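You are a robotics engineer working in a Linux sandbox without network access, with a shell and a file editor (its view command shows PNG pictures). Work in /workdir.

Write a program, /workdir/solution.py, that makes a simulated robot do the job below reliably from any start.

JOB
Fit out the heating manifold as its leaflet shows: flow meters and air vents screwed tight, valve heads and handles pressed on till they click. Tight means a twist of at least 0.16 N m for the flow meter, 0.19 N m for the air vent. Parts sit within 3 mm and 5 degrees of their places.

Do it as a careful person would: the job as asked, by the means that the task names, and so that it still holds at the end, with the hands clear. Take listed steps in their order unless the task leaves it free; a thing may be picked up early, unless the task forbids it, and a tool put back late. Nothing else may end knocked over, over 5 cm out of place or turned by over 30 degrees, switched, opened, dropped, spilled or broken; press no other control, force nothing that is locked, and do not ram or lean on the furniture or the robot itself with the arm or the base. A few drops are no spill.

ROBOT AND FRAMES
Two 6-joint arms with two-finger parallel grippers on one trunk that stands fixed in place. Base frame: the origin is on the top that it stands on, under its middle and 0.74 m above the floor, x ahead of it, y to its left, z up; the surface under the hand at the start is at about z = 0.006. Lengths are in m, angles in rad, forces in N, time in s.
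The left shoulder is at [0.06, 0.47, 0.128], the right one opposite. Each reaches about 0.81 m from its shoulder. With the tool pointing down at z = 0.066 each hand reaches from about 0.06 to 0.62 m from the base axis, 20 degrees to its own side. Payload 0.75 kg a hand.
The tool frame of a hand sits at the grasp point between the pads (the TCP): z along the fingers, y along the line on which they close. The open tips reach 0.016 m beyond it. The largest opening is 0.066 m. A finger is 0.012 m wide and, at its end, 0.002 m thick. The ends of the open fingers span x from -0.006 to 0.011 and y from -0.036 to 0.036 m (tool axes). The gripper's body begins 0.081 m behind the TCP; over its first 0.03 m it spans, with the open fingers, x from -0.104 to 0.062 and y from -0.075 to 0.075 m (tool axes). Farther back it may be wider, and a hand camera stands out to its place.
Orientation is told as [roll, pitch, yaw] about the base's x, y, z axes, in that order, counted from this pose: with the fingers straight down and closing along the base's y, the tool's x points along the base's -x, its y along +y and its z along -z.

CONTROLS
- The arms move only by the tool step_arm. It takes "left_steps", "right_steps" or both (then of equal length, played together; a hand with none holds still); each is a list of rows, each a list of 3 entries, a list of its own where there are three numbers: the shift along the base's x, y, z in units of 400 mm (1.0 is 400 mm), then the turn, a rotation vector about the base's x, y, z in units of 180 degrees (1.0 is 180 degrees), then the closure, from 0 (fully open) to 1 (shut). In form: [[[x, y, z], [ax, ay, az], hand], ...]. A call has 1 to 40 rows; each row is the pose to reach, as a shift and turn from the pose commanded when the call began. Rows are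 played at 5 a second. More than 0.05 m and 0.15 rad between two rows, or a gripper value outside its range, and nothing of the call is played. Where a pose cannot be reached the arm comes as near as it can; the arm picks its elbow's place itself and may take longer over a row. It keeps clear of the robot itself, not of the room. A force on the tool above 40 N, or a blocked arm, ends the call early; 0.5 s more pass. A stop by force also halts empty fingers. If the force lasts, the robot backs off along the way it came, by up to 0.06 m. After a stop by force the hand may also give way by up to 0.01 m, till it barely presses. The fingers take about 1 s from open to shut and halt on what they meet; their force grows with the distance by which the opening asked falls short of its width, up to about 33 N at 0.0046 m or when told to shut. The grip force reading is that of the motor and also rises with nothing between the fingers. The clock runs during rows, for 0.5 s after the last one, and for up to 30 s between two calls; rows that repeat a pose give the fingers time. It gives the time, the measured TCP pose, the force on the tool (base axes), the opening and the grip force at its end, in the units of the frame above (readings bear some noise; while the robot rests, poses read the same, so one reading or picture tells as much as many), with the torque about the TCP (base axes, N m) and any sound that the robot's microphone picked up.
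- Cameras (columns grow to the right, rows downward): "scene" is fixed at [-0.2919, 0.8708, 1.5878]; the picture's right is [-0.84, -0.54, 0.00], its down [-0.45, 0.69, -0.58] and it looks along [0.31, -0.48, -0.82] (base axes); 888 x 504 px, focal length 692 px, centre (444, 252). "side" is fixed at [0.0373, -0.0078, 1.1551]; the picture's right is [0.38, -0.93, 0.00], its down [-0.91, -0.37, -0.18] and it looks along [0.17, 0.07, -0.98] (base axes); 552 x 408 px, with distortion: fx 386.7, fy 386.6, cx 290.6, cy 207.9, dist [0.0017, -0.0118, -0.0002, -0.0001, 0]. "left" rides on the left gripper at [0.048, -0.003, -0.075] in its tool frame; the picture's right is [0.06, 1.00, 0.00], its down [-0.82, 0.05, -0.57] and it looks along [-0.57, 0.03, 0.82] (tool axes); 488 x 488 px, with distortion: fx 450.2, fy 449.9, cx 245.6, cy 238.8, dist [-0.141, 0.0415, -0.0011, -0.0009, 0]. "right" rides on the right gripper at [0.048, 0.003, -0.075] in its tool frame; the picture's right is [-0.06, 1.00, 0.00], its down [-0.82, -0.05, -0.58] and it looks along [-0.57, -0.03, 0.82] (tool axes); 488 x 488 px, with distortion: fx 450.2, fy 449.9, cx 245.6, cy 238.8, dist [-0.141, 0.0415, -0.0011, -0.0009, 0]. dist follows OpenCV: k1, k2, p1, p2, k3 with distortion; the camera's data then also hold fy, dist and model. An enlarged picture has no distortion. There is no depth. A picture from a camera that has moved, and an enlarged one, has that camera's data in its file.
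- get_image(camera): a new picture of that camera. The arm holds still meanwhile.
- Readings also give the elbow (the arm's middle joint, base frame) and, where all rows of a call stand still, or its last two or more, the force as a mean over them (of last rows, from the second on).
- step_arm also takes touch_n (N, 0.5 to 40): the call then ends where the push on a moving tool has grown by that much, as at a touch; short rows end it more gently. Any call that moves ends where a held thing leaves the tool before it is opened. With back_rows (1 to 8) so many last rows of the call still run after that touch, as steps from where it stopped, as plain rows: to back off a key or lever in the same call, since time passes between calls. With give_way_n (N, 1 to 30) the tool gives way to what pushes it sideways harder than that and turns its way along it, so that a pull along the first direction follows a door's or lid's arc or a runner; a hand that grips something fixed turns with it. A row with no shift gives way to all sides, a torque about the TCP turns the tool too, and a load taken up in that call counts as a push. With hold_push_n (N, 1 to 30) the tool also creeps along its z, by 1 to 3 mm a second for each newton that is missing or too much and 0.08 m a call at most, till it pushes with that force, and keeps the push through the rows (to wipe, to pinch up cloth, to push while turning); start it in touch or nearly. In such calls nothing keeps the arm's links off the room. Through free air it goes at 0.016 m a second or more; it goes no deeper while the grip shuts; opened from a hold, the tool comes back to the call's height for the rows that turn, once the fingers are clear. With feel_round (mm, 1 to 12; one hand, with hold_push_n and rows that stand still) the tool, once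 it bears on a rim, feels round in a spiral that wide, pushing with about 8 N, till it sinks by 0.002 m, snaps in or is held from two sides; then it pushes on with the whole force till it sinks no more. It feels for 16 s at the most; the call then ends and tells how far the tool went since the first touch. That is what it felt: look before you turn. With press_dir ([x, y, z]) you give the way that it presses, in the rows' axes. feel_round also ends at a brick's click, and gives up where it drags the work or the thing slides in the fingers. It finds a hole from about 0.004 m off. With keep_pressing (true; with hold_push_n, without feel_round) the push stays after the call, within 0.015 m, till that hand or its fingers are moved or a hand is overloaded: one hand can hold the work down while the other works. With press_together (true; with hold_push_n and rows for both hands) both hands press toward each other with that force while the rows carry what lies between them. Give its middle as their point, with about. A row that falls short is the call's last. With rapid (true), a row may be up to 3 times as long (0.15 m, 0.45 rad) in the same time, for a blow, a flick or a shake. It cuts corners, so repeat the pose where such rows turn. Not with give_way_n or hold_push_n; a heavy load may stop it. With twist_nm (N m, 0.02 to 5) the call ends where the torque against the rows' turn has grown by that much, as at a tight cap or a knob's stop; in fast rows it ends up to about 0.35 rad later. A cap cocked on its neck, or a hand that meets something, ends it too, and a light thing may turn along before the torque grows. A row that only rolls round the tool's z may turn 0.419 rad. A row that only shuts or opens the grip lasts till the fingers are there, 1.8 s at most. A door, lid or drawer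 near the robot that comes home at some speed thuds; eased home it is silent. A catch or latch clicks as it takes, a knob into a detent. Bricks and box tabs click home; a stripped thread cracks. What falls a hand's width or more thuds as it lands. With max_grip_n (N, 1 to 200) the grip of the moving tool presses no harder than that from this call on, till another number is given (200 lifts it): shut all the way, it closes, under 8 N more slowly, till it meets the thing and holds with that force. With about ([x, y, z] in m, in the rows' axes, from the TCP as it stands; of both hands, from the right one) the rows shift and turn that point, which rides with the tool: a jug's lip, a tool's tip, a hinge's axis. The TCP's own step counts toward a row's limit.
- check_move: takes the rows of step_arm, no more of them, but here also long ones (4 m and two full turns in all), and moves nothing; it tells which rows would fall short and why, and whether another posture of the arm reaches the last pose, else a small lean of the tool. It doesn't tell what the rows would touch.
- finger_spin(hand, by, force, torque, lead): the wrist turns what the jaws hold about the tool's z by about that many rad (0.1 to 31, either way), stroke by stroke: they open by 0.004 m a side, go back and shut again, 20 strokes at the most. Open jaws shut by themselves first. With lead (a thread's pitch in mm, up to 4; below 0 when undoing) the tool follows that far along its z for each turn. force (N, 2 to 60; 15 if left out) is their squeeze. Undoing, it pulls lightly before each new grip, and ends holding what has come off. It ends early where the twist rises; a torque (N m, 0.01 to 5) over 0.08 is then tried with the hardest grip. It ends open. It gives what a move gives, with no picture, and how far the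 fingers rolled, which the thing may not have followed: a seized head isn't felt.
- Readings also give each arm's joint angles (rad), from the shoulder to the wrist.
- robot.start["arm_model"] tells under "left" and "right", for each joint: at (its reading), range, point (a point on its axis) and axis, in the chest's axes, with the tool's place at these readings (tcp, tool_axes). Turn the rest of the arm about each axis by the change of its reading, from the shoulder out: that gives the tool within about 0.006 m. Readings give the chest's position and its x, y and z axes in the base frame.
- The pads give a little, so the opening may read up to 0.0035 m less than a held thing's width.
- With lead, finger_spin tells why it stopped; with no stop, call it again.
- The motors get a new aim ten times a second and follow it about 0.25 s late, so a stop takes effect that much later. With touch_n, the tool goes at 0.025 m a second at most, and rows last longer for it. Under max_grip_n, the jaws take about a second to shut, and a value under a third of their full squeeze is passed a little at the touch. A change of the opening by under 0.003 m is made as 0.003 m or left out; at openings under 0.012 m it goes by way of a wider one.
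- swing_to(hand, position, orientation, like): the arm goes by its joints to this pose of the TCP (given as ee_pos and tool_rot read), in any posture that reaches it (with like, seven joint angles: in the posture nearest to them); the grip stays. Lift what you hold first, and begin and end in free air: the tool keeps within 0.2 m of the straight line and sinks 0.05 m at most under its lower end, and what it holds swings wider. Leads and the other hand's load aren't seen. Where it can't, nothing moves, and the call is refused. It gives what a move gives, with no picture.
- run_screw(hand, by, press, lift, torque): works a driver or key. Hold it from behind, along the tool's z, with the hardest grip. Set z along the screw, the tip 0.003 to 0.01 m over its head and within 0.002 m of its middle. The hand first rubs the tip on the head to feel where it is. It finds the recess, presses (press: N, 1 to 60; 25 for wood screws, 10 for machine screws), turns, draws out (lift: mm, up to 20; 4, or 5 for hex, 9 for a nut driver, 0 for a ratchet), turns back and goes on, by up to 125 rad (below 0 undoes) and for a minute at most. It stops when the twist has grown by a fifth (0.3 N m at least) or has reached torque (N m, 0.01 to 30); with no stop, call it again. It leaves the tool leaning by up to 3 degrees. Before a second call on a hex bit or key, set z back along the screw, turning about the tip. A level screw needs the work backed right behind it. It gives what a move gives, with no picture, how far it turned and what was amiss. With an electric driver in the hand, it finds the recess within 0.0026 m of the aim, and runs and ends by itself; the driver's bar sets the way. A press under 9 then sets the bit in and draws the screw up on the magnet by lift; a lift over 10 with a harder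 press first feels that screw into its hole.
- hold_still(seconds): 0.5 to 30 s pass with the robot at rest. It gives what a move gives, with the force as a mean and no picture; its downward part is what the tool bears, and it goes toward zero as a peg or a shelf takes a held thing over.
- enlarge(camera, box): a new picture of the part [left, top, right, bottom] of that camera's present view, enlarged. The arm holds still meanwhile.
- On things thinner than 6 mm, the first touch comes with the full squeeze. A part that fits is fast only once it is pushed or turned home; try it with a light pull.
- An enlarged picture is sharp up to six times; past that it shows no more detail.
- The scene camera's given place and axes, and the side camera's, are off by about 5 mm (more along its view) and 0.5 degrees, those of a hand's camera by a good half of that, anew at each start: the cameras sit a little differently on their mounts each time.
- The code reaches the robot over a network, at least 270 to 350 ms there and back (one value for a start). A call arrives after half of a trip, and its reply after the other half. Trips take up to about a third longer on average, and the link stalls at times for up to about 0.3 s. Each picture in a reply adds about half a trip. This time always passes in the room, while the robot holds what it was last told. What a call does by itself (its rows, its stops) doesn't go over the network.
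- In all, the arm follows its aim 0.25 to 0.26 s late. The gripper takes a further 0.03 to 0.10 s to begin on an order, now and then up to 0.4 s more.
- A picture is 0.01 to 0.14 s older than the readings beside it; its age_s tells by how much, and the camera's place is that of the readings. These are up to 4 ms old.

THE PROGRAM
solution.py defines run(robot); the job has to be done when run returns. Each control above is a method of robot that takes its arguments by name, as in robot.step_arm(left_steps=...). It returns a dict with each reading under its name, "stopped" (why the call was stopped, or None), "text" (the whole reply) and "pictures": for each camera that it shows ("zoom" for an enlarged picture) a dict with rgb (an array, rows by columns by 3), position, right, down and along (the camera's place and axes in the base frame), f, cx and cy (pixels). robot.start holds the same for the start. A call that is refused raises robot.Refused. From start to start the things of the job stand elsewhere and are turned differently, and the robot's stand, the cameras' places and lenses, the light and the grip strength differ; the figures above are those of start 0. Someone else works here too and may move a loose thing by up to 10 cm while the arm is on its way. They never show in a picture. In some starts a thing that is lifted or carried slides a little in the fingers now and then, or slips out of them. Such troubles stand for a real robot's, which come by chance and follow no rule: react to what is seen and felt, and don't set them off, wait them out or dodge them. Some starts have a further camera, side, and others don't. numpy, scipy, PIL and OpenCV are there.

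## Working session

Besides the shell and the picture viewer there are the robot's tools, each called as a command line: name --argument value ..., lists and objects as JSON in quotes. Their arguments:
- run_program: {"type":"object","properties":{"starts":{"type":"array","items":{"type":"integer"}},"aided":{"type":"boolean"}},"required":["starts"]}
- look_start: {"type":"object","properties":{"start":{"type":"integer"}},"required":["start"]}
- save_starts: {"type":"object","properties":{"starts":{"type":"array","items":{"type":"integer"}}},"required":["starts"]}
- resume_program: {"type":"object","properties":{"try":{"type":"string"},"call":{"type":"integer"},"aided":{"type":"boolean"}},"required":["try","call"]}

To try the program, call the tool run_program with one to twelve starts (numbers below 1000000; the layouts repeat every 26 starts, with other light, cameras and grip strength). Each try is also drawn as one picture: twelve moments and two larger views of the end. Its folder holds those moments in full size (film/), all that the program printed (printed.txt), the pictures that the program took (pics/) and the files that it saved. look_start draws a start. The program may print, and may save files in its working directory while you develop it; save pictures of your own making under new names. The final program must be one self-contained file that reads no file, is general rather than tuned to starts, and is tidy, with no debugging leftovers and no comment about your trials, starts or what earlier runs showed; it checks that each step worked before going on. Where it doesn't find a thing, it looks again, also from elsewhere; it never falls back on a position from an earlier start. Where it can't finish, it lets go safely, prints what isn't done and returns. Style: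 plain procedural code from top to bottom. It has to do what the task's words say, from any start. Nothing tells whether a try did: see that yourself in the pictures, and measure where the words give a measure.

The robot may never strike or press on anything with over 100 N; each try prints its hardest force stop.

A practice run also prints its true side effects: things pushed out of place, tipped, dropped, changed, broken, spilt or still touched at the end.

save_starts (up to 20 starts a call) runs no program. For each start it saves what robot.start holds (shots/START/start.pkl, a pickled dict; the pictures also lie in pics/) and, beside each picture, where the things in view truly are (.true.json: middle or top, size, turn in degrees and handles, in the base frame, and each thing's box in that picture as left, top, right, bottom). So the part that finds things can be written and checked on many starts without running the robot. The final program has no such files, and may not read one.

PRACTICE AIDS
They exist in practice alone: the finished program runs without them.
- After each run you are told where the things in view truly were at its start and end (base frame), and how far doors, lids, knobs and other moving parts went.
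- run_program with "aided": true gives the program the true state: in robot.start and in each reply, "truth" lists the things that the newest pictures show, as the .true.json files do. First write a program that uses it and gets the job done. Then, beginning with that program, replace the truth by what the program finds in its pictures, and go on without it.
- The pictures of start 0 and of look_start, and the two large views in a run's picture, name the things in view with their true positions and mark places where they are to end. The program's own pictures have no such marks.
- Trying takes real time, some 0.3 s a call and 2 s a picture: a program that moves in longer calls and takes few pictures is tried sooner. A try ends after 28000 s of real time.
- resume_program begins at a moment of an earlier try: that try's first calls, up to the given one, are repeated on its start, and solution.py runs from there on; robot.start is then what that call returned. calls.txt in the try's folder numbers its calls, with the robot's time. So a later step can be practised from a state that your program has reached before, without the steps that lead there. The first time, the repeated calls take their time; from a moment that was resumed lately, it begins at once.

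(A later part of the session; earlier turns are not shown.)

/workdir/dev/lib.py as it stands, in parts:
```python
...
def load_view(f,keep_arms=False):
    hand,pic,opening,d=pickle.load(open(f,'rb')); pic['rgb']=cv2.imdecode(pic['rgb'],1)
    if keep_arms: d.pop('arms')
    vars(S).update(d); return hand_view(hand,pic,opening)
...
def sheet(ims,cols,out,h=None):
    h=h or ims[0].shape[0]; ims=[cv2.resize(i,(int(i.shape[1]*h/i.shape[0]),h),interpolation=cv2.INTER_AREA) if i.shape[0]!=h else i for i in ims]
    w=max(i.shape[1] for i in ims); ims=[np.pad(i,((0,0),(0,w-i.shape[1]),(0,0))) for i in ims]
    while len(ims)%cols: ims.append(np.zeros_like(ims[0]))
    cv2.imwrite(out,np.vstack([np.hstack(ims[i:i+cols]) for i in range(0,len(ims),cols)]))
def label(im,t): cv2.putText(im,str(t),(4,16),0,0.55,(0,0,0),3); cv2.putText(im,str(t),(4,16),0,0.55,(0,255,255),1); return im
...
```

```bash
cd /workdir; cat src/k_hold.py src/l_fasten.py src/m_run.py src/x_dev.py exp/e4.py; cat dev/lib.py dev/spy.py
```

```text
# ---------------------------------------------------------------- taking and carrying parts

CLOSE_REACHES = (14, 10, 7, 5, 3, 2)


def edge_score(view, maps, solids):
    _, pixels, normals = seen_outline(view, solids, [], 0.003)
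    bins = np.round(np.arctan2(normals[:, 1], normals[:, 0]) / np.pi * 8).astype(int) % 8
    u, v = np.minimum(pixels / 4, np.array(maps.shape[:0:-1]) - 1).astype(int).T
    return maps[bins, v, u].sum()


def find_in_hand(view, kind, grip):
    """The fit of a held part that may have slid between the pads or pivoted on them; its pose is in the tool frame."""
    def refine(start):
        return fit_outline([view], SHAPES[kind], view.tool @ start, (0.004, 0.0007, 0.004, 0.015, 0.15, 0.015),
                           CLOSE_REACHES, 0.0012, axes=view.tool[:3, :3])

    fit = refine(grip)
    if fit.share < 0.6:
        slides, maps = np.arange(-3, 4) * 0.0035, edge_maps(view, 4)
        starts = [shift((x, 0, z)) @ spin(pivot * Y) @ grip for x, z, pivot in product(slides, slides, (-0.4, -0.2, 0, 0.2, 0.4))]
        starts.sort(key=lambda start: -edge_score(view, maps, placed(SHAPES[kind], view.tool @ start)))
        other = max(map(refine, starts[:8]), key=lambda other: other.share * other.count ** 0.3)
        fit = other if other.share * other.count ** 0.3 > 1.1 * fit.share * fit.count ** 0.3 else fit
    fit.pose = invert(view.tool) @ fit.pose
    return fit


def grip_width(hand):
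    return S.last[hand + "_grip_width"]


def still_held(hand):
    """Whether the fingers hold something; if they have lost their part, it is looked for."""
    if grip_width(hand) > 0.004:
        return True
    note('lost', S.heard[-1:])
    S.arms[hand].held, S.last_seen = None, tool_now(hand)[:3, 3]
    return False


def look_in_hand(hand):
    """See how the part sits in the fingers; gives whether it was made out."""
    part, view = S.arms[hand].held, look(hand)
    if not still_held(hand):
        return False
    fit = find_in_hand(view, part.kind, part.grip)
    note('in hand', round(fit.share, 2), fit.count, 'd', np.round((fit.pose - part.grip)[:3, 3] * 1000, 1), np.round(np.degrees(np.cross(part.grip[:3, 2], fit.pose[:3, 2])), 1), 'at', np.round((view.tool @ fit.pose)[:3, 3] * 1000, 1), np.round(np.degrees((view.tool @ fit.pose)[:2, 2]), 1))
    note(*keep(view, placed(SHAPES[part.kind], view.tool @ fit.pose), 'held'))
    if fit.share > 0.3:
        part.grip = fit.pose
    return fit.share > 0.3


def check_place(view, part):
    """Fit the part anew in a close view; gives whether it and its neighbours still lie as they were thought to."""
    weigh_tints(view)
    fit, old, others = fit_part(part.kind, part.pose, [view], CLOSE_REACHES), part.pose, list(S.parts)
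    note('close', round(fit.share, 2), fit.count, round(fit.odds, 2), round(fit.area, 1), np.round((fit.pose - old)[:3, 3] * 1000, 1), np.round(np.degrees(turn_of(fit.pose @ invert(old))), 1))
    note(*keep(view, placed(SHAPES[part.kind], fit.pose), 'close'))
    if fit.share > 0.35 and (fit.odds > 0.3 or fit.area < 2):
        part.pose = fit.pose
    else:
        strike_off(part)
    S.views, S.last_seen = [view], old[:3, 3]
    notice([view])
    same = {id(p) for p in others} == {id(p) for p in S.parts}
    return same and length((part.pose - old)[:3, 3]) < 0.008 and length(turn_of(part.pose @ invert(old))) < 0.15


def lift_out(hand):
    """Lift the part that has just been gripped, the way that leaves it and the fingers the most room."""
    tool, best = tool_now(hand), []
    for back, x, y in product((0, 0.6, 3), (0, -0.3, 0.3), (0, -0.3, 0.3)):
        way = unit(np.array([x, y, 1]) - back * tool[:3, 2])
        joints = joints_for(hand, np.array([shift(far * way) @ tool for far in (0.012, 0.025, 0.04, 0.06)]), bend_now(hand))
        if reachable(joints).all():
            gaps = clearance(hand, joints, grip_width(hand), obstacles(), load_balls(hand), far=0.008)
            best.append((gaps.min() + gaps.mean() + 0.002 * way[2], way))
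    way = max(best, key=lambda option: option[0])[1] if best else -tool[:3, 2]
    glide(hand, shift(0.06 * way) @ tool, 0.008)


def pick_up(hand, part, way):
    """Take the part; gives whether it is in the hand."""
    arm, old = S.arms[hand], part.pose
    part.failures += 1
    set_opening(hand, way.opening)
    if not (take_over(hand) and travel(hand, way.joints[0]) and check_place(look(hand), part)):
        return False
    goal = part.pose @ invert(old) @ way.tool
    near = goal @ shift(-0.012 * Z)
    glide(hand, near, 0.01, touch_n=10)
    settle(hand, near, 0.0012, 4)
    glide(hand, goal, 0.004, touch_n=8)
    miss = (invert(goal) @ tool_now(hand))[:3, 3]
    note('at grasp', np.round(miss * 1000, 1))
    if miss[2] > -0.006:
        set_opening(hand, 0, max_grip_n=200)
    if miss[2] <= -0.006 or grip_width(hand) < 0.004:
        set_opening(hand, way.opening)
        glide(hand, goal @ shift(-0.055 * Z))
        return False
    part.grip, part.width = invert(tool_now(hand)) @ part.pose, way.width
    part.grip[1, 3] = (invert(goal) @ part.pose)[1, 3]
    strike_off(part)
    arm.held, S.views = part, []
    lift_out(hand)
    return still_held(hand)


def let_go(hand):
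    """Open the fingers and back them away from the part."""
    set_opening(hand, opening_for(grip_width(hand), 0.012))
    S.arms[hand].held = None
    glide(hand, tool_now(hand) @ shift(-0.04 * Z), 0.01)


def lay_by(hand):
    """Leave the held part on the free bench; gives whether the hand is rid of it."""
    part = S.arms[hand].held
    way = way_to_lay_by(hand, part.kind, part.grip, part.width, lay_bys(part.kind))
    if not (way and travel(hand, way.joints[0])):
        return not still_held(hand)
    note('lay by', np.round(way.pose[:3, 3] * 1000), np.round(way.pose[:3, 2], 2), round(way.merit, 2))
    look_in_hand(hand)
    if still_held(hand):
        twins = turned_about_axis(part.kind, part.grip)
        goal = min(way.pose @ invert(twins), key=lambda tool: length(turn_of(tool @ invert(way.tool))))
        goal = goal if length(turn_of(goal @ invert(way.tool))) < 0.25 else way.tool
        glide(hand, shift(0.012 * Z) @ goal, 0.008, touch_n=5)
        if not S.last["stopped"]:
            settle(hand, shift(0.008 * Z) @ goal, 0.002, 2)
            glide(hand, shift(-0.003 * Z) @ goal, 0.003, touch_n=3)
        pose = tool_now(hand) @ invert(goal) @ way.pose
        note('laid', np.round((pose - way.pose)[:3, 3] * 1000, 1))
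        part.pose = frame(about(2, turn_of(pose @ invert(way.pose))[2]) @ way.pose[:3, :3], (*pose[:2, 3], way.pose[2, 3]))
        part.failures = 0
        S.parts.append(part)
        let_go(hand)
    return True


# ---------------------------------------------------------------- fitting parts

# How far above its perch a part is clear of its seat, and how far above it when it stands on the seat's rim.
CLEAR = {"flow meter": 0.018, "air vent": 0.003, "valve head": 0.0145, "red handle": 0.0113, "blue handle": 0.0113}
RIM = {"flow meter": 0.0025, "air vent": 0.003, "valve head": 0.0103, "red handle": 0.0113, "blue handle": 0.0113}
# For screwed parts: the twist to reach (N m), the height of the fingertips above the part's middle, the width there.
THREADS = {"flow meter": (0.16, -0.003, 0.0266), "air vent": (0.19, 0.008, 0.034)}
TOP = {"valve head": 0.0275, "red handle": 0.004, "blue handle": 0.004}


def perch_of(seat):
    return shift(PERCH[seat.kind] * Z) @ seat.pose


def upright_tool(hand, seat):
    """The tool pose, turned as little as may be, that puts the held part on the seat's perch."""
    part = S.arms[hand].held
    pose = tool_now(hand) @ part.grip
    if is_handle(part.kind):
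        rot = max(turned_about_axis(part.kind, seat.pose)[:, :3, :3], key=lambda rot: rot[:, 0] @ pose[:3, 0])
    else:
        rot = turn(unit(np.cross(pose[:3, 2], Z)) * angle_between(pose[:3, 2], Z)) @ pose[:3, :3]
    return frame(rot, perch_of(seat)[:3, 3]) @ invert(part.grip)


def off_perch(hand, seat):
    return (tool_now(hand) @ S.arms[hand].held.grip - perch_of(seat))[:3, 3]


def feel_in(hand):
    """Feel round under a light push till the held part sinks in."""
    play(hand, [S.arms[hand].aim] * 3, hold_push_n=5, feel_round=4, press_dir=(S.manifold[:3, :3] @ -Z).tolist())


def set_on_seat(hand, way):
    """Set the held part on its seat and let go of it; gives whether that worked."""
    part, seat = S.arms[hand].held, way.seat
    clear, rim, sounds = CLEAR[part.kind], RIM[part.kind], len(S.heard)
    if not (travel(hand, way.joints[0]) and look_in_hand(hand)):
        return False
    for _ in range(3):
        if rate_puts(hand, part.width, upright_tool(hand, seat)[None])[0][0] < 0:
            note('no longer fits')
            return False
        glide(hand, shift((clear + 0.009) * Z) @ upright_tool(hand, seat), 0.008)
        if not look_in_hand(hand):
            return False
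        goal, foot = upright_tool(hand, seat), carry(part.grip, -0.02 * Z)
        settle(hand, shift((clear + 0.005) * Z) @ goal, 0.001, 5, foot)
        if clear > rim + 0.005:
            glide(hand, shift((rim + 0.005) * Z) @ goal, 0.004, touch_n=4)
            settle(hand, shift((rim + 0.005) * Z) @ goal, 0.001, 5, foot)
        note('above', np.round(off_perch(hand, seat) * 1000, 1))
        checkpoint('above seat')
        glide(hand, shift(-0.005 * Z) @ goal, 0.002, touch_n=4)
        note('touch', np.round(off_perch(hand, seat) * 1000, 1))
        if off_perch(hand, seat)[2] > min(0.4 * rim, 0.002):
            feel_in(hand)
            note('felt', np.round(off_perch(hand, seat) * 1000, 1))
        seen = look_in_hand(hand)
        if not still_held(hand):
            return False
        off = off_perch(hand, seat)
        note('rests', np.round(off * 1000, 1), seen)
        if seen and length(off[:2]) < 0.003 and off[2] < max(0.6 * rim, 0.002):
            seat.state = "fast" if part.kind in TOP and "snap" in S.heard[sounds:] else "loose"
            let_go(hand)
            return True
        glide(hand, shift((clear + 0.015) * Z) @ tool_now(hand), 0.005)
    return False


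def way_from_above(seat, tips, opening, headings):
    """The hand, tool pose and postures for working on a seat from straight above, leaning only for want of reach."""
    ways = []
    for hand, lean in product(HANDS, (0, 0.04, 0.08, 0.13)):
        side = np.cross(Z, unit((carry(S.arms[hand].base, shoulder(hand)) - tips) * [1, 1, 0]))
        tools = np.array([spin(lean * side, tips) @ pointing(tips + FINGER[0, 0] * Z, heading) for heading in headings])
        hovers = shift(0.04 * Z) @ spin(0.15 * (lean > 0) * side, tips) @ tools
        merits, postures = rate_paths(hand, np.stack([hovers, tools], 1), opening, obstacles(seat), 0.0005)
        ways += [Record(merit=merit - 5 * lean, hand=hand, tool=tool, joints=joints)
                 for merit, tool, joints in zip(merits, tools, postures) if merit > 0]
    return ways


def seen_on_seat(view, seat):
    """The pose in which the view shows the seat's part standing on it, or None."""
    fits = [fit_outline([view], SHAPES[seat.kind], shift(rise * Z) @ seat.pose, [0.003] * 3 + [0.05] * 3, CLOSE_REACHES, 0.0015,
                        fixtures(seat)[len(MANIFOLD):]) for rise in (0, 0.006)]
    fit = max(fits, key=lambda fit: fit.share)
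    note('on seat', round(fit.share, 2), fit.count, np.round((fit.pose - seat.pose)[:3, 3] * 1000, 1), np.round(np.degrees(turn_of(fit.pose @ invert(seat.pose))), 1))
    note(*keep(view, placed(SHAPES[seat.kind], fit.pose), 'seat'))
    return fit.pose if fit.share > 0.35 else None


def come_from_above(seat, way, opening):
    """Bring the hand over the seat and see that its part stands there; gives whether all that worked."""
    set_opening(way.hand, opening)
    if not (take_over(way.hand) and travel(way.hand, way.joints[0])):
        return False
    if seen_on_seat(look(way.hand), seat) is None:
        seat.state, S.last_seen = "empty", seat.pose[:3, 3]
    return seat.state != "empty"


def roll(hand, by):
    """Turn the tool about its own z, clockwise as seen from behind; gives the twist against that."""
    aim, count = S.arms[hand].aim, int(abs(by) / 0.4) + 1
    reply = play(hand, [aim @ spin(angle * Z) for angle in np.linspace(0, by, count + 1)[1:]])
    return -read_pose(hand, reply)[:3, 2] @ reply[hand + "_ft_torque"]


def room_to_roll(hand):
    return 2.6 - SIDE[hand] * joints_now(hand)[5]


def screw_tight(seat):
    """Run the part down its thread with a light grip, then tighten it with a firm one."""
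    needed, height, width = THREADS[seat.kind]
    opening, tips = width + 0.007, seat.pose[:3, 3] + (height + 0.002) * Z
    ways = way_from_above(seat, tips, opening, CIRCLE)
    way = max(ways, key=lambda way: way.merit - 0.03 * SIDE[way.hand] * way.joints[1, 5], default=None)
    if not (way and come_from_above(seat, way, opening + 0.008)):
        return
    hand = way.hand
    note('screw', hand, round(way.merit, 2), np.round(way.joints[1], 2))
    glide(hand, shift(0.012 * Z) @ way.tool, 0.008)
    settle(hand, shift(0.012 * Z) @ way.tool, 0.0015, 3)
    glide(hand, way.tool, 0.004)
    settle(hand, way.tool, 0.001, 4)
    checkpoint('to screw')
    turned, twist, free, firm = 0.0, 0.0, None, False
    while turned < 32 and seat.state != "fast":
        set_opening(hand, opening)
        roll(hand, room_to_roll(hand) - 5.2)
        set_opening(hand, 0, max_grip_n=200 if firm else 14)
        if abs(grip_width(hand) - width) > 0.006:
            break
        while room_to_roll(hand) > 0.3 and seat.state != "fast":
            step = min(np.clip((1.8 * needed - twist) / 0.7, 0.1, 0.4) if firm else 2.6 if turned else 0.8, room_to_roll(hand))
            reading = roll(hand, step)
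            free = min(reading, 0.1) if free is None else free
            turned, twist = turned + step, reading - free
            note('twist', round(turned, 1), round(reading, 3), round(twist, 3), firm, np.round(tool_now(hand)[:3, 3] * 1000, 1), grip_width(hand))
            if twist > 1.6 * needed:
                seat.state = "fast"
            elif not firm and (twist > 0.07 or turned > 15):
                firm = True
                set_opening(hand, 0, max_grip_n=200)
    checkpoint('screwed')
    set_opening(hand, opening + 0.004, max_grip_n=200)
    glide(hand, tool_now(hand) @ shift(-0.02 * Z), 0.006)


def press_home(seat):
    """Press the part down with the fingertips, harder and harder, till it clicks."""
    tips = seat.pose[:3, 3] + TOP[seat.kind] * Z
    way = max(way_from_above(seat, tips, 0.01, CIRCLE[::18] if is_handle(seat.kind) else CIRCLE), key=lambda way: way.merit, default=None)
    if not (way and come_from_above(seat, way, 0.03)):
        return
    hand, sounds, goal = way.hand, len(S.heard), way.tool @ shift(-PAD_X * X)
    set_opening(hand, 0.008)
    glide(hand, shift(0.016 * Z) @ goal, 0.008)
    settle(hand, shift(0.016 * Z) @ goal, 0.001, 4, FINGER[0, 0] * Z)
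    glide(hand, shift(-0.005 * Z) @ goal, 0.003, touch_n=3)
    for force in (12, 20, 28, 35):
        play(hand, [S.arms[hand].aim] * (8 + force // 2), hold_push_n=force)
        note('pressed', force, np.round((tool_now(hand) - goal)[:3, 3] * 1000, 1), S.heard[sounds:])
        if "snap" in S.heard[sounds:]:
            seat.state = "fast"
            break
    glide(hand, shift(0.03 * Z) @ goal, 0.008)


# ---------------------------------------------------------------- the job

def find_missing():
    """Look for parts that are not accounted for: first near where one was last seen, then everywhere."""
    if all_found():
        return
    S.views, target = [], np.append(S.last_seen[:2], 0.02)
    options = [(hand, *option) for hand in HANDS for option in zip(*stations_for(hand, target, (0.26, 0.32)))]
    taken = []
    while options and len(taken) < 3 and not all_found():
        hand, joints, direction, _ = max(options, key=lambda o: o[3] + o[2][2] - 0.1 * np.abs(o[1] - joints_now(o[0])).max()
                                         - sum(o[2] @ other for other in taken))
        taken.append(direction)
        set_opening(hand, OPEN)
        view = look_from(hand, joints)
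        if view:
            notice([view])
    survey()


def move_part(parts, direct):
    """Take one of these parts and set it on a seat, or lay it by for a better grip; gives whether there was a way."""
    choice = choose_pick(parts, direct)
    if choice:
        part, hand, way = choice
        if pick_up(hand, part, way):
            sure = look_in_hand(hand) and abs(grip_width(hand) + 0.002 - SITES[part.kind][0][0]) < 0.003
            put = way_to_seat(hand, part.kind, part.grip) if direct and sure else None
            if put and put.merit > 0.7:
                note('to seat', np.round(put.seat.pose[:2, 3], 3), round(put.merit, 2), np.round(put.joints[2], 2))
                set_on_seat(hand, put)
            if S.arms[hand].held and still_held(hand):
                lay_by(hand)
    return bool(choice)


def fit_all(kind):
    """Put parts of this kind on all of their seats and make each fast."""
    seats = [seat for seat in S.seats if seat.kind == kind]
    for _ in range(6 + 5 * len(seats)):
        checkpoint('next')
        loose = [seat for seat in seats if seat.state == "loose"]
        if loose:
            (screw_tight if kind in THREADS else press_home)(loose[0])
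            note('SEAT', kind, loose[0].state)
        elif empty_seats(kind):
            find_missing()
            parts = [part for part in S.parts if part.kind == kind]
            if not (parts and move_part(parts, True)):
                return


def run(robot):
    begin(robot)
    for kind in HOMES:
        fit_all(kind)
    for hand in HANDS:
        park(hand)
    for seat in S.seats:
        if seat.state != "fast":
            print(f"Not done: a {seat.kind} is {'missing' if seat.state == 'empty' else 'loose'}.")


import pickle, os, time
np.set_printoptions(precision=4, suppress=True, linewidth=220)
LOG = open('log.txt', 'a'); NCALL = [0]; NPIC = [0]; ACT = ['left']
def note(*a):
    print(f'[{NCALL[0]}]', *a, file=LOG, flush=True)
def say(*a):
    print(f'[{NCALL[0]}]', *a); note(*a)
_call = call
def call(name, **k):
    os.makedirs('states', exist_ok=True); save_state(f'states/{NCALL[0]:04d}')
    NCALL[0] += 1
    r = _call(name, **k)
    if r.get('pictures'): NPIC[0] += 1
    extra = {a: b for a, b in r.items() if a not in S.robot.start and 'joints allow' not in a and a not in ('truth', 'pictures', 'stops so far') and 'mean force' not in a and 'stopped in' not in a}
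    short = {a: (len(b) if 'steps' in a else b) for a, b in k.items() if a not in ('position', 'orientation', 'like')}
    h = ACT[0] = k.get('hand') or ('left' if 'left_steps' in k else 'right' if 'right_steps' in k else ACT[0])
    st = '' if 'left_ee_pos' not in r else f"p={np.round(tool_now(h)[:3,3]*1000,1)} F={r[h+'_wrist_force']} T={r[h+'_ft_torque']} w={r[h+'_grip_width']} ff={r[h+'_finger_force']}"
    note('  >', name, short, st, 'STOPPED ' + str(r['stopped'])[:90] if r.get('stopped') else '', extra or '', f'pic {NPIC[0]}' if r.get('pictures') else '')
    if 'truth' in r: S.truth = r['truth']
    return r
def save_state(name):
    d = {k: v for k, v in vars(S).items() if k not in ('robot', 'views', 'fixed', 'truth')}
    d['last'] = {k: x for k, x in S.last.items() if k != 'pictures'}
    pickle.dump((d, NCALL[0]), open(name + '.pkl', 'wb'))
def load_state(robot, path):
    d, NCALL[0] = pickle.load(open(path, 'rb')); vars(S).update(d); S.robot = robot; S.views = []
    S.known_merits = {}
    for p in S.parts: p.failures = getattr(p, 'failures', 0)
    if not hasattr(S, 'seats'): S.heard = []; S.seats = [Record(kind=kind, pose=pose, state="empty") for kind in HOMES for pose in HOMES[kind]]
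_hand_view = hand_view
def hand_view(hand, picture, opening):
    v = _hand_view(hand, picture, opening)
    os.makedirs('views', exist_ok=True)
    d = {k: x for k, x in vars(S).items() if k not in ('robot', 'last', 'arms', 'views', 'fixed', 'truth')}
    d['arms'] = {h: Record(**{k: x for k, x in vars(a).items() if k != 'sightings'}) for h, a in S.arms.items()}
    d['last'] = {k: x for k, x in S.last.items() if k != 'pictures'}
    pickle.dump((hand, {k: (cv2.imencode('.png', x)[1] if k == 'rgb' else x) for k, x in picture.items()}, opening, d), open(f'views/{NCALL[0]:04d}.pkl', 'wb'))
    return v
def checkpoint(name=''):
    os.makedirs('states', exist_ok=True); save_state(f'states/{NCALL[0]:04d}'); note('checkpoint', name)
def keep(view, solids, tag=''):
    im = view.rgb[..., ::-1].copy()
    for u in seen_outline(view, solids, [], 0.0012)[1]: im[int(u[1] + .5), int(u[0] + .5)] = (0, 255, 0)
    e = view.free & ~(cv2.erode(view.free.astype('u1'), np.ones((3, 3))) > 0); im[e] = (255, 0, 255)
    cv2.putText(im, f'{NCALL[0]} {tag}', (4, 22), 0, 0.8, (0, 255, 255), 2); os.makedirs('spy', exist_ok=True); cv2.imwrite(f'spy/{NCALL[0]:04d}_h.jpg', im)
    return ()
_note = note
def note(*a):
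    if a: _note(*a)
def run(robot):
    load_state(robot,'/workdir/runs/020_start26/states/0104.pkl'); S.manifold[:3, 3] = np.mean([invert(S.arms[hand].base)[:3, 3] for hand in HANDS], 0); S.last_seen=np.zeros(3)
    for kind in ('air vent','red handle'):
        fit_all(kind); say(kind,[s.state for s in S.seats if s.kind==kind])
import glob,pickle,sys,os,json,time
for _f in sorted(glob.glob('/workdir/src/[a-w]_*.py')): exec(compile(open(_f).read(),_f,'exec'))
np.set_printoptions(precision=4,suppress=True,linewidth=220)
def note(*a): print(*a)
def checkpoint(*a): pass
def load_view(f,keep_arms=False):
    hand,pic,opening,d=pickle.load(open(f,'rb')); pic['rgb']=cv2.imdecode(pic['rgb'],1)
    if keep_arms: d.pop('arms')
    vars(S).update(d); return hand_view(hand,pic,opening)
def load_pic(f):
    p=json.load(open(f[:-4]+'.json'))
    for k in ('position','right','down','along','dist'):
        if k in p: p[k]=np.array(p[k],float)
    p['rgb']=cv2.imread(f)[...,::-1].copy(); return p
def canvas(view,k=1):
    im=view.rgb[...,::-1].copy(); e=view.free&~(cv2.erode(view.free.astype('u1'),np.ones((3,3)))>0); im[e]=(255,0,255)
    return cv2.resize(im,None,fx=k,fy=k,interpolation=cv2.INTER_CUBIC)
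def draw(im,view,solids,col=(0,255,0),step=0.0015,blockers=()):
    k=im.shape[0]/view.rgb.shape[0]
    for u in seen_outline(view,solids,list(blockers),step)[1]:
        im[int(round((u[1]+.5)*k-.5)),int(round((u[0]+.5)*k-.5))]=col
    return im
def sheet(ims,cols,out,h=None):
    h=h or ims[0].shape[0]; ims=[cv2.resize(i,(int(i.shape[1]*h/i.shape[0]),h),interpolation=cv2.INTER_AREA) if i.shape[0]!=h else i for i in ims]
    w=max(i.shape[1] for i in ims); ims=[np.pad(i,((0,0),(0,w-i.shape[1]),(0,0))) for i in ims]
    while len(ims)%cols: ims.append(np.zeros_like(ims[0]))
    cv2.imwrite(out,np.vstack([np.hstack(ims[i:i+cols]) for i in range(0,len(ims),cols)]))
def label(im,t): cv2.putText(im,str(t),(4,16),0,0.55,(0,0,0),3); cv2.putText(im,str(t),(4,16),0,0.55,(0,255,255),1); return im
def load_state(run,n=None):
    run=glob.glob(f'/workdir/runs/{run}*')[0]
    f=f'{run}/states/{n:04d}.pkl' if n is not None else sorted(glob.glob(run+'/states/*.pkl'))[-1]
    d,_=pickle.load(open(f,'rb')); vars(S).clear(); vars(S).update(d); S.views=[]; S.known_merits={}
    print(np.round(S.manifold[:2,3],3),np.round(turn_of(S.manifold),3),[np.round(invert(a.base)[:2,3],3) for a in S.arms.values()]); S.manifold[:3, 3] = np.mean([invert(S.arms[hand].base)[:3, 3] for hand in HANDS], 0)
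    for p in S.parts: p.failures=getattr(p,'failures',0)
    if not hasattr(S,'seats'): S.heard=[]; S.seats=[Record(kind=kind,pose=pose,state="empty") for kind in HOMES for pose in HOMES[kind]]
import sys,glob; exec(open('/workdir/dev/lib.py').read())
run=glob.glob(f'/workdir/runs/{sys.argv[1]}*')[0]; a,b=(int(sys.argv[2]),int(sys.argv[3])) if len(sys.argv)>3 else (0,1e9)
fs=[f for f in sorted(glob.glob(run+'/spy/*g')) if a<=int(os.path.basename(f)[:4])<=b]
cols=int(sys.argv[4]) if len(sys.argv)>4 else 4
sheet([cv2.imread(f) for f in fs],cols,'/workdir/tmp/a.png',1600//cols if cols>2 else 700)
```

```bash
cd /workdir; grep -v '  > ' runs/030_start26/log.txt | grep -v checkpoint | awk -F'[][]' '$2>=455' | cut -c1-170; python3 dev/spy.py 030 455 600 4
```

```text
[455] lay by [-115.  320.    8.] [0.87 0.5  0.  ] 4.61
[457] in hand 0.57 296 d [-1.5  0.1  1.9] [0.  0.4 0.6] at [-115.2  313.3   55.3] [49.9 28.1]
[461] laid [ 2.3 -1.3 -3.8]
[463] choose red handle [-113.  319.    8.] [0.86 0.5  0.  ] left 0.056 [ 0.785  0.    -0.002  0.011] pick 1.82 seat -9 total 2.35 18
[467] close 0.62 189 2.59 11.6 [ 1.6  0.7 -1. ] [-0.9 -0.3  0.7]
[470] at grasp [-0.8 -0.  -0. ]
[474] in hand 0.58 256 d [-0.1  0.   1. ] [-0.2 -0.   0.2] at [-112.6  318.5   64.8] [49.3 29.2]
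[475] lay by [-115.  270.   13.] [-0. -0.  1.] 5.73
[477] in hand 0.61 256 d [-0.3  0.1  0.8] [ 0.  -0.8  0. ] at [-113.9  270.4   60.5] [0.  0.4]
[481] laid [ 1.  -1.1 -0.5]
[483] choose red handle [-114.  269.   13.] [-0. -0.  1.] left 0.016 [0.131 0.    0.003 0.01 ] pick 1.85 seat 1.61 total 3.46 22
[487] close 0.42 176 1.78 6.9 [ 2.8  0.8 -0.5] [0.6 0.3 3.2]
[490] at grasp [-0.7  0.7  0.3]
[494] in hand 0.5 225 d [-0.   1.   0.9] [-0.1 -0.5  0. ] at [-110.8  272.7   69.1] [ 0.1 -0.5]
[494] to seat [0.045 0.136] 1.55 [ 0.78  0.36  1.4   0.06  1.29 -0.81]
[497] in hand 0.57 233 d [-4.  -0.   7.1] [-0.1 -0.1  0. ] at [ 44.2 131.8 164.6] [-0.1 -0.2]
[500] in hand 0.61 231 d [-6.1  0.1 10.1] [  0.1 -12.5   0. ] at [ 45.1 127.3 134.4] [ 0.1 12.4]
[503] above [-0.8 -0.5 16.7]
[505] touch [-2.1  0.3 11.4]
[507] felt [ -8.    8.1 -20.6]
[509] in hand 0.56 236 d [-0.6  0.2  1. ] [-0.2 -8.7 -0. ] at [ 37.3 143.7 103.3] [-0.6  9.3]
[509] rests [ -7.7   7.7 -21.7] True
[513] in hand 0.65 256 d [-4.5 -0.2  5.3] [ -0.1 -10.3   0. ] at [ 44.5 135.7 143. ] [ 0.2 10.6]
[518] above [ 0.6 -0.8 14.6]
[519] touch [ 1.1  0.4 -5.3]
[521] in hand 0.59 232 d [ 5.7 -0.1 -8.4] [-0.1 10.7 -0.1] at [ 46.  138.2 129.8] [ -0.  -10.6]
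[521] rests [1.  2.2 4.8] True
[527] on seat 0.19 229 [ 0.3 -0.5  6.6] [-0.9 -0.8  0.5]
[527] SEAT red handle empty
[531] found red handle [123. 217.   8.] [-0.98  0.18  0.  ] 2.26 0.7 5
[531] choose red handle [123. 217.   8.] [-0.98  0.18  0.  ] left 0.056 [1.571 0.    0.002 0.012] pick 1.75 seat -9 total 1.16 5
[535] close 0.6 177 2.67 10.8 [ 0.4 -0.  -0.1] [-0.2 -0.   0.3]
[541] at grasp [ 3.  -0.1 -5.3]
[545] in hand 0.51 257 d [-1.9 -0.   4.5] [-0.  -4.1 -0.2] at [121.9 218.   61.3] [-56.2  10.1]
[546] lay by [-115.  320.    8.] [0.87 0.5  0.  ] 4.61
[548] in hand 0.63 254 d [ 0.1 -0.1 -0.5] [ 0.  -0.1 -0. ] at [-112.1  319.7   53.2] [49.5 28.9]
[552] laid [ 1.1 -1.4 -4.2]
[554] choose red handle [-114.  319.    8.] [0.87 0.5  0.  ] left 0.056 [ 0.785  0.    -0.002  0.011] pick 1.82 seat -9 total 2.35 18
[558] close 0.6 189 2.55 11.6 [-1.7 -1.5 -1.2] [-1.5  0.5  0.8]
[561] at grasp [-0.9  0.3 -1.2]
[565] in hand 0.63 258 d [0.2 0.  1.5] [ 0.3  4.3 -0.3] at [-118.6  316.8   64.8] [48.6 29.8]
[566] lay by [-115.  270.   13.] [-0. -0.  1.] 5.73
[568] in hand 0.58 258 d [-0.2  0.   0.4] [ 0. -1. -0.] at [-113.8  270.4   60.6] [0.2 0.1]
[572] laid [ 0.8  0.  -0.4]
[574] choose red handle [-114.  270.   13.] [-0. -0.  1.] left 0.016 [0.131 0.    0.003 0.01 ] pick 1.85 seat 1.61 total 3.46 22
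[578] close 0.39 187 1.94 6.7 [ 1.8  1.1 -0.6] [0.4 0.4 3.3]
[581] at grasp [-1.3 -1.2 -0.7]
[585] in hand 0.44 232 d [-0.2  1.1 -0.5] [-0.2  0.7  0. ] at [-115.5  271.6   71.8] [ 0.9 -1.2]
[585] to seat [0.045 0.136] 1.51 [ 0.77  0.35  1.42  0.08  1.27 -0.81]
[588] in hand 0.55 232 d [ 0.1  0.  -0.6] [-0.6  0.9  0.1] at [ 41.4 135.1 170.7] [-0.5 -1.2]
[591] in hand 0.53 232 d [ 0.4 -0.  -0.9] [-0.1  0.6  0. ] at [ 44.8 136.1 148.8] [-0.4 -0.4]
[595] above [ 0.4 -0.5 16.9]
[597] touch [ 1.7 -1.7 13.6]
[599] felt [0.7 0.3 4.7]
[601] in hand 0.56 233 d [-2.9  0.   5.2] [ 0.3 -0.9 -0. ] at [ 45.9 132.4 125.3] [-0.8  2.2]
[601] rests [ 0.9 -3.6  0.3] True
[605] in hand 0.51 230 d [ 0.3  0.  -0.7] [ 0.2  0.2 -0. ] at [ 45.3 135.4 148.7] [-0.1  0. ]
[610] above [-0.3 -0.4 15. ]
[612] touch [ 3.8 -3.  14.7]
[614] felt [ 0.9 -3.6  0. ]
[616] in hand 0.54 232 d [-0.1 -0.1  0.1] [-0.  -0.1  0. ] at [ 45.9 132.2 125. ] [-2.5  2.1]
[616] rests [ 0.9 -3.8 -0. ] True
[620] in hand 0.49 230 d [ 0.2  0.1 -0.3] [ 0.1  0.2 -0. ] at [ 44.3 135.8 144.6] [-0.1  0. ]
[624] above [ 0.1  0.1 15. ]
[626] touch [ 0.6 -1.4  9.4]
[628] felt [ 0.9 -3.6 -0.3]
[630] in hand 0.52 230 d [-0.1 -0.  -0.1] [-0.1  0.4  0. ] at [ 45.8 132.4 125. ] [-1.8  1. ]
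[630] rests [ 0.8 -3.6  0. ] True
[632] lay by [-150.  -30.   13.] [-0.  0.  1.] 5.82
[634] in hand 0.45 230 d [-0.1  0.3  0.7] [-0.3  0.2  0. ] at [-145.9  -27.8   57.5] [-0.3 -0.1]
[639] laid [-1.  -2.1 -3.2]
[641] choose red handle [-151.  -32.   13.] [-0.  0.  1.] left 0.016 [0.131 0.    0.003 0.01 ] pick 1.85 seat 1.61 total 3.45 19
[645] close 0.32 185 1.62 7.0 [-1.9 -0.3 -0.2] [ 0.7 -0.1 -2.3]
[645] found red handle [-150.  -29.   13.] [-0.02 -0.01  1.  ] 1.68 0.45 7
[645] choose red handle [-150.  -29.   13.] [-0.02 -0.01  1.  ] left 0.016 [0.131 1.    0.002 0.01 ] pick 1.84 seat 1.6 total 3.44 19
[649] close 0.43 184 1.87 7.1 [ 0.1  0.3 -0.4] [-0.2  1.  -0.5]
[655] at grasp [ 1.4 -2.5 -3.2]
[659] in hand 0.6 241 d [-6.3  1.1  8.1] [ -0.1 -16.3   0.1] at [-147.6  -23.9   58.4] [ -8.8 -14.8]
[659] to seat [0.045 0.136] 1.91 [0.67 0.23 1.61 0.34 1.04 2.11]
[662] in hand 0.61 220 d [-0.3 -0.1  1.4] [-0.1 -3.9 -0. ] at [ 42.5 135.8 169.3] [ 0.3 -4.2]
[665] in hand 0.61 224 d [-0.1 -0.  -0. ] [-0.1 -1.3 -0. ] at [ 45.2 136.  141.7] [ 0.1 -1.8]
[670] above [ 0.7 -0.4 18.3]
[672] touch [ 1.1 -3.1  3.8]
[674] felt [  7.2 -13.4  -7.4]
[676] in hand 0.65 246 d [-0.2  0.  -0.6] [ 0.  -5.3  0.1] at [ 52.3 122.8 118.2] [-1.6 -2.2]
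[676] rests [  7.3 -13.2  -6.8] True
[680] in hand 0.67 245 d [-0.  -0.   0.1] [0. 0. 0.] at [ 44.9 132.5 145.4] [-0.1 -0.1]
[681] above [ 0.2 -0.5 15.4]
[683] touch [ 0.1 -0.1  3.4]
[685] felt [ -3.4 -11.2  -0.6]
[687] in hand 0.66 245 d [-0.5  0.   0.4] [ 0.  -0.1  0. ] at [ 41.7 125.1 123.7] [-1.3  1.9]
[687] rests [ -3.3 -10.9  -1.3] True
[691] in hand 0.66 245 d [ 0.2  0.  -0.3] [-0.1  0.  -0.1] at [ 44.2 136.2 143.1] [-0.1  0.2]
[694] above [ 0.7  0.5 15.4]
[696] touch [-3.   2.1  0.7]
[698] in hand 0.67 245 d [-0.2 -0.   0.4] [0.1 0.1 0.1] at [ 41.9 138.1 125.2] [ 0.5 -0. ]
[698] rests [-3.1  2.1  0.2] True
[700] lay by [-150.  220.   13.] [-0.  0.  1.] 5.76
[702] in hand 0.62 242 d [ 0.8 -0.1 -0.6] [0.  0.1 0. ] at [-147.8  221.1   58.8] [-0.1 -0.1]
[705] laid [-1.5 -0.2 -6.3]
[707] red handle ['empty']
```

View /workdir/tmp/a.png

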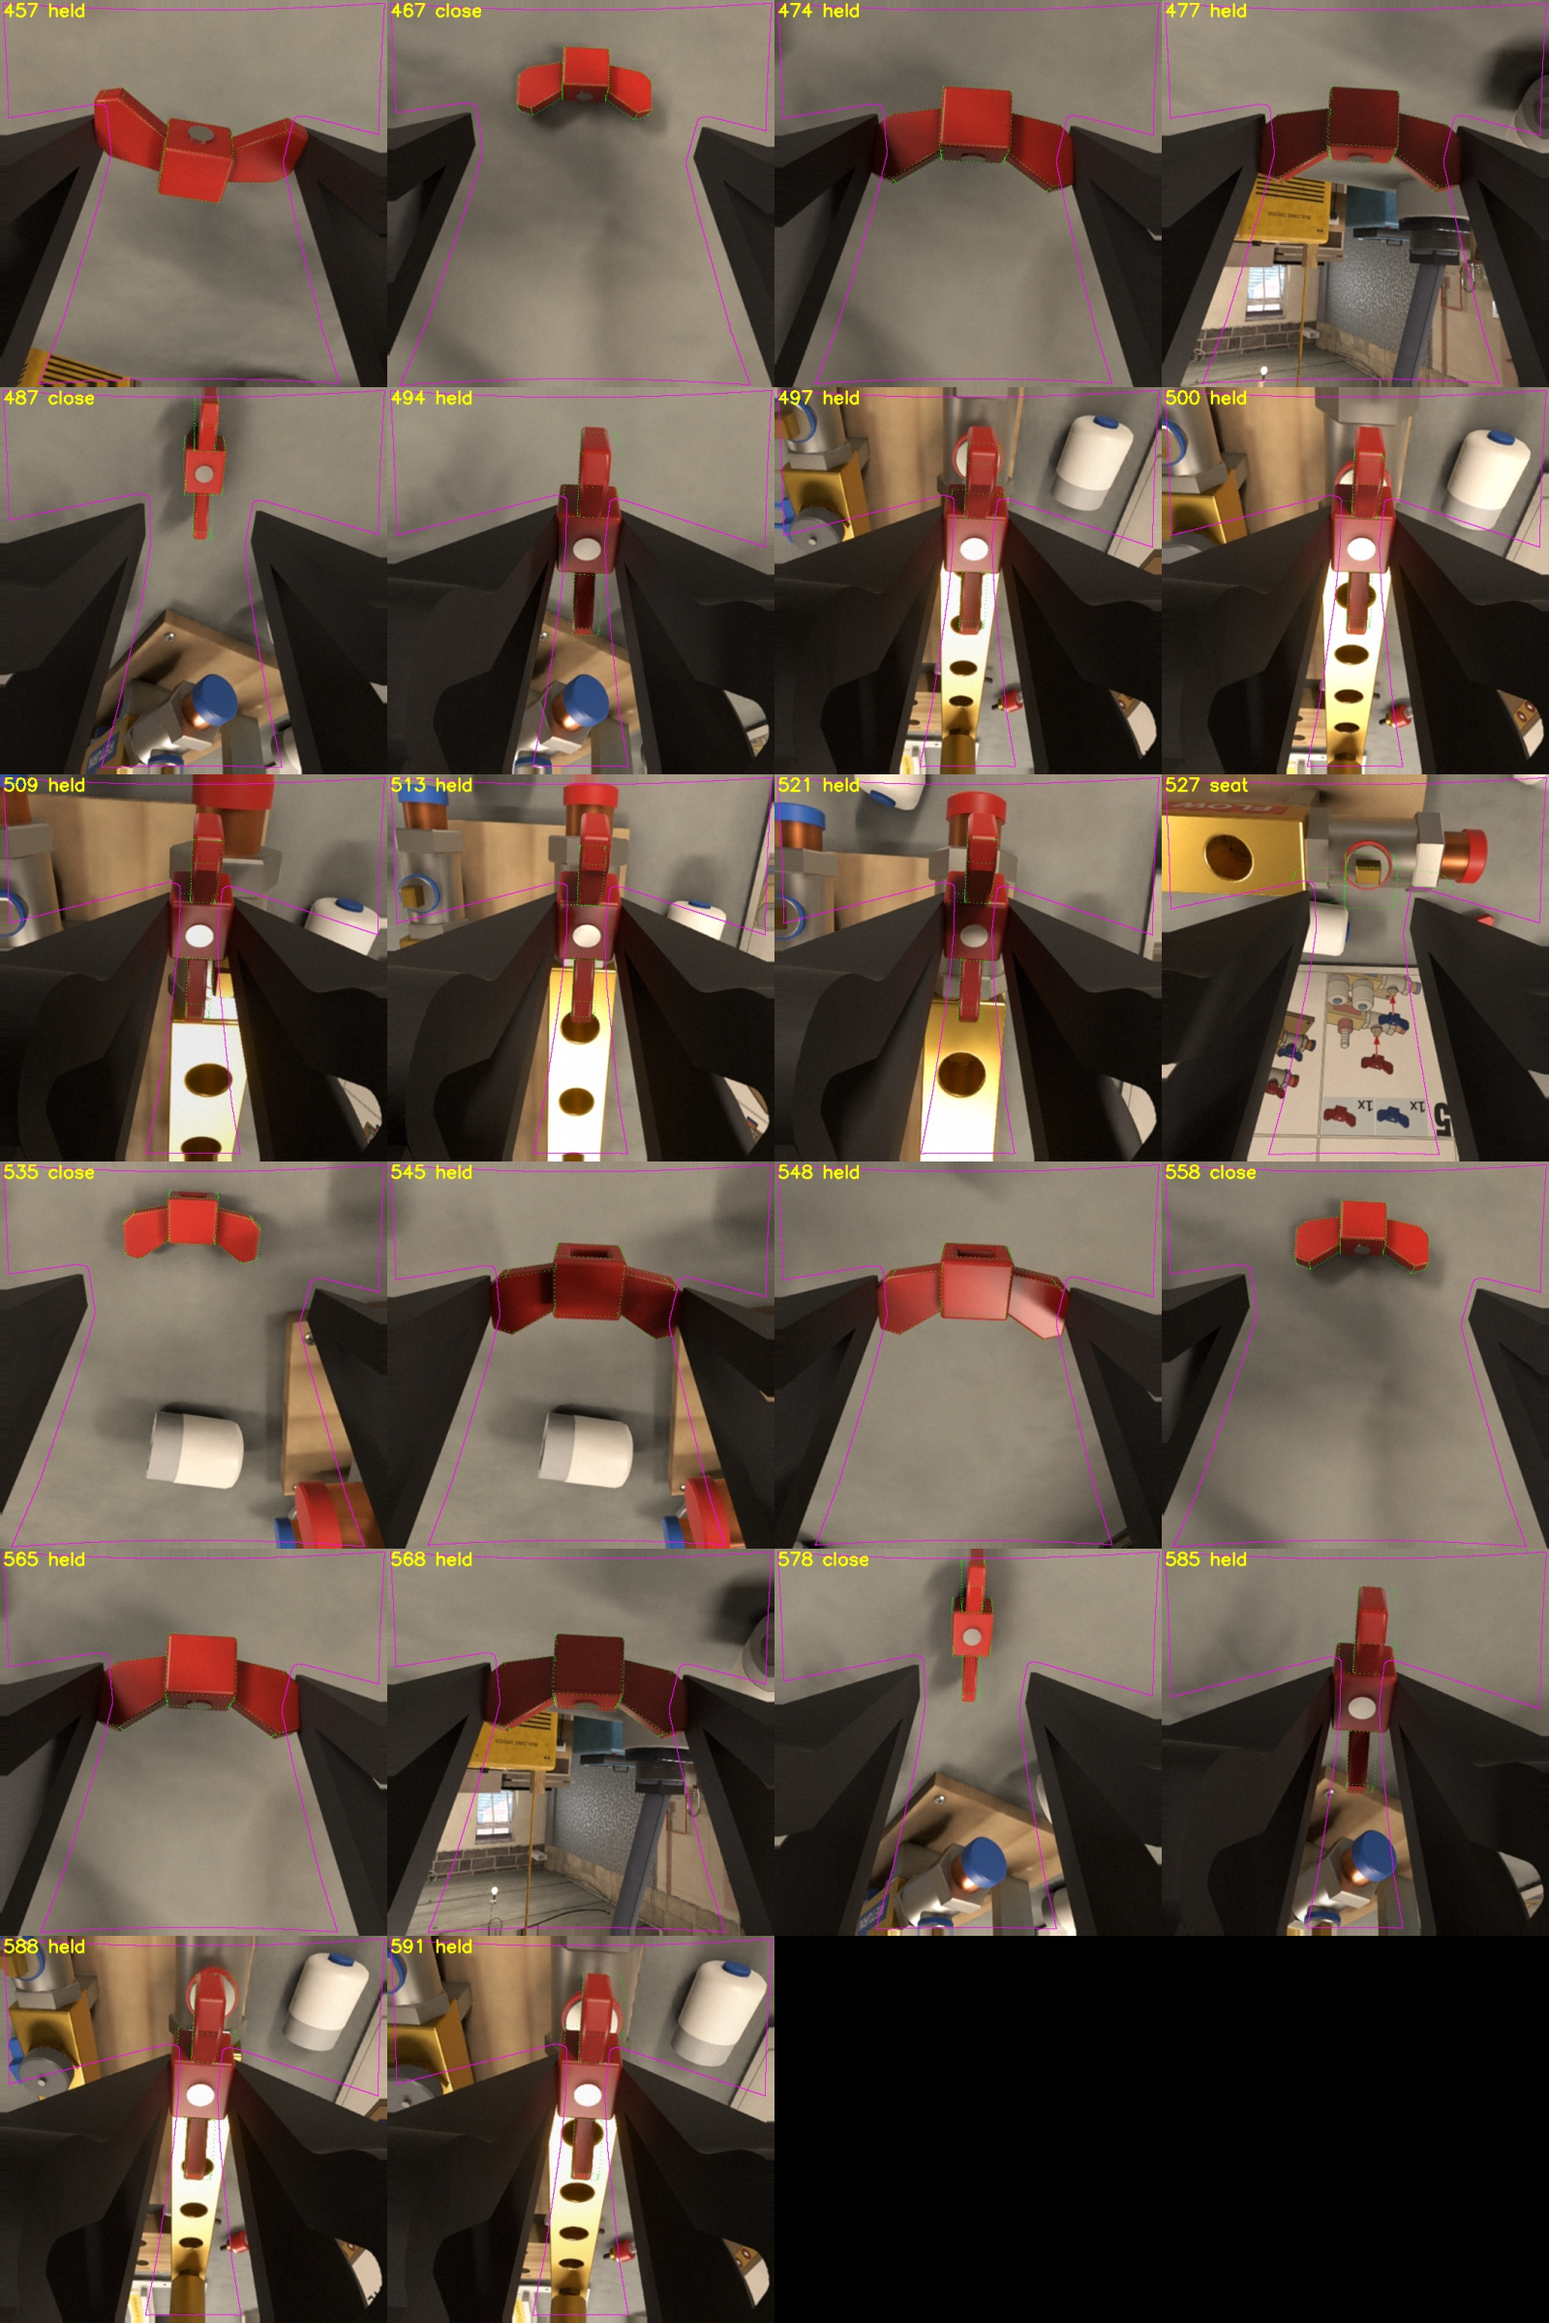

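```bash
cd /workdir; cat > tmp/h1.py <<'E'
exec(open('/workdir/dev/lib.py').read())
ims=[]
for n,(x0,y0,x1,y1) in ((494,(160,40,380,350)),(474,(100,80,430,260)),(545,(100,80,430,260)),(457,(100,90,440,290)),(487,(180,0,380,220)),(535,(150,20,380,150))):
    v=load_view(f'/workdir/runs/030_start26/views/{n:04d}.pkl')
    im=v.rgb[y0:y1,x0:x1,::-1]; im=(255*(im/255)**0.6).astype('u1')
    k=min(780/im.shape[1],780/im.shape[0]); im=cv2.resize(im,None,fx=k,fy=k,interpolation=cv2.INTER_CUBIC)
    ims.append(label(np.pad(im,((0,781-im.shape[0]),(0,781-im.shape[1]),(0,0))),n))
sheet(ims,3,'/workdir/tmp/a.png',600)
E
python3 tmp/h1.py; python3 - <<'E'
import json,glob
f=glob.glob('/workdir/shots/0/pics/*side*.true.json')[0]
for t in json.load(open(f)):
    if 'handle' in str(t): print(t)
E
```

```text
(no output)
```

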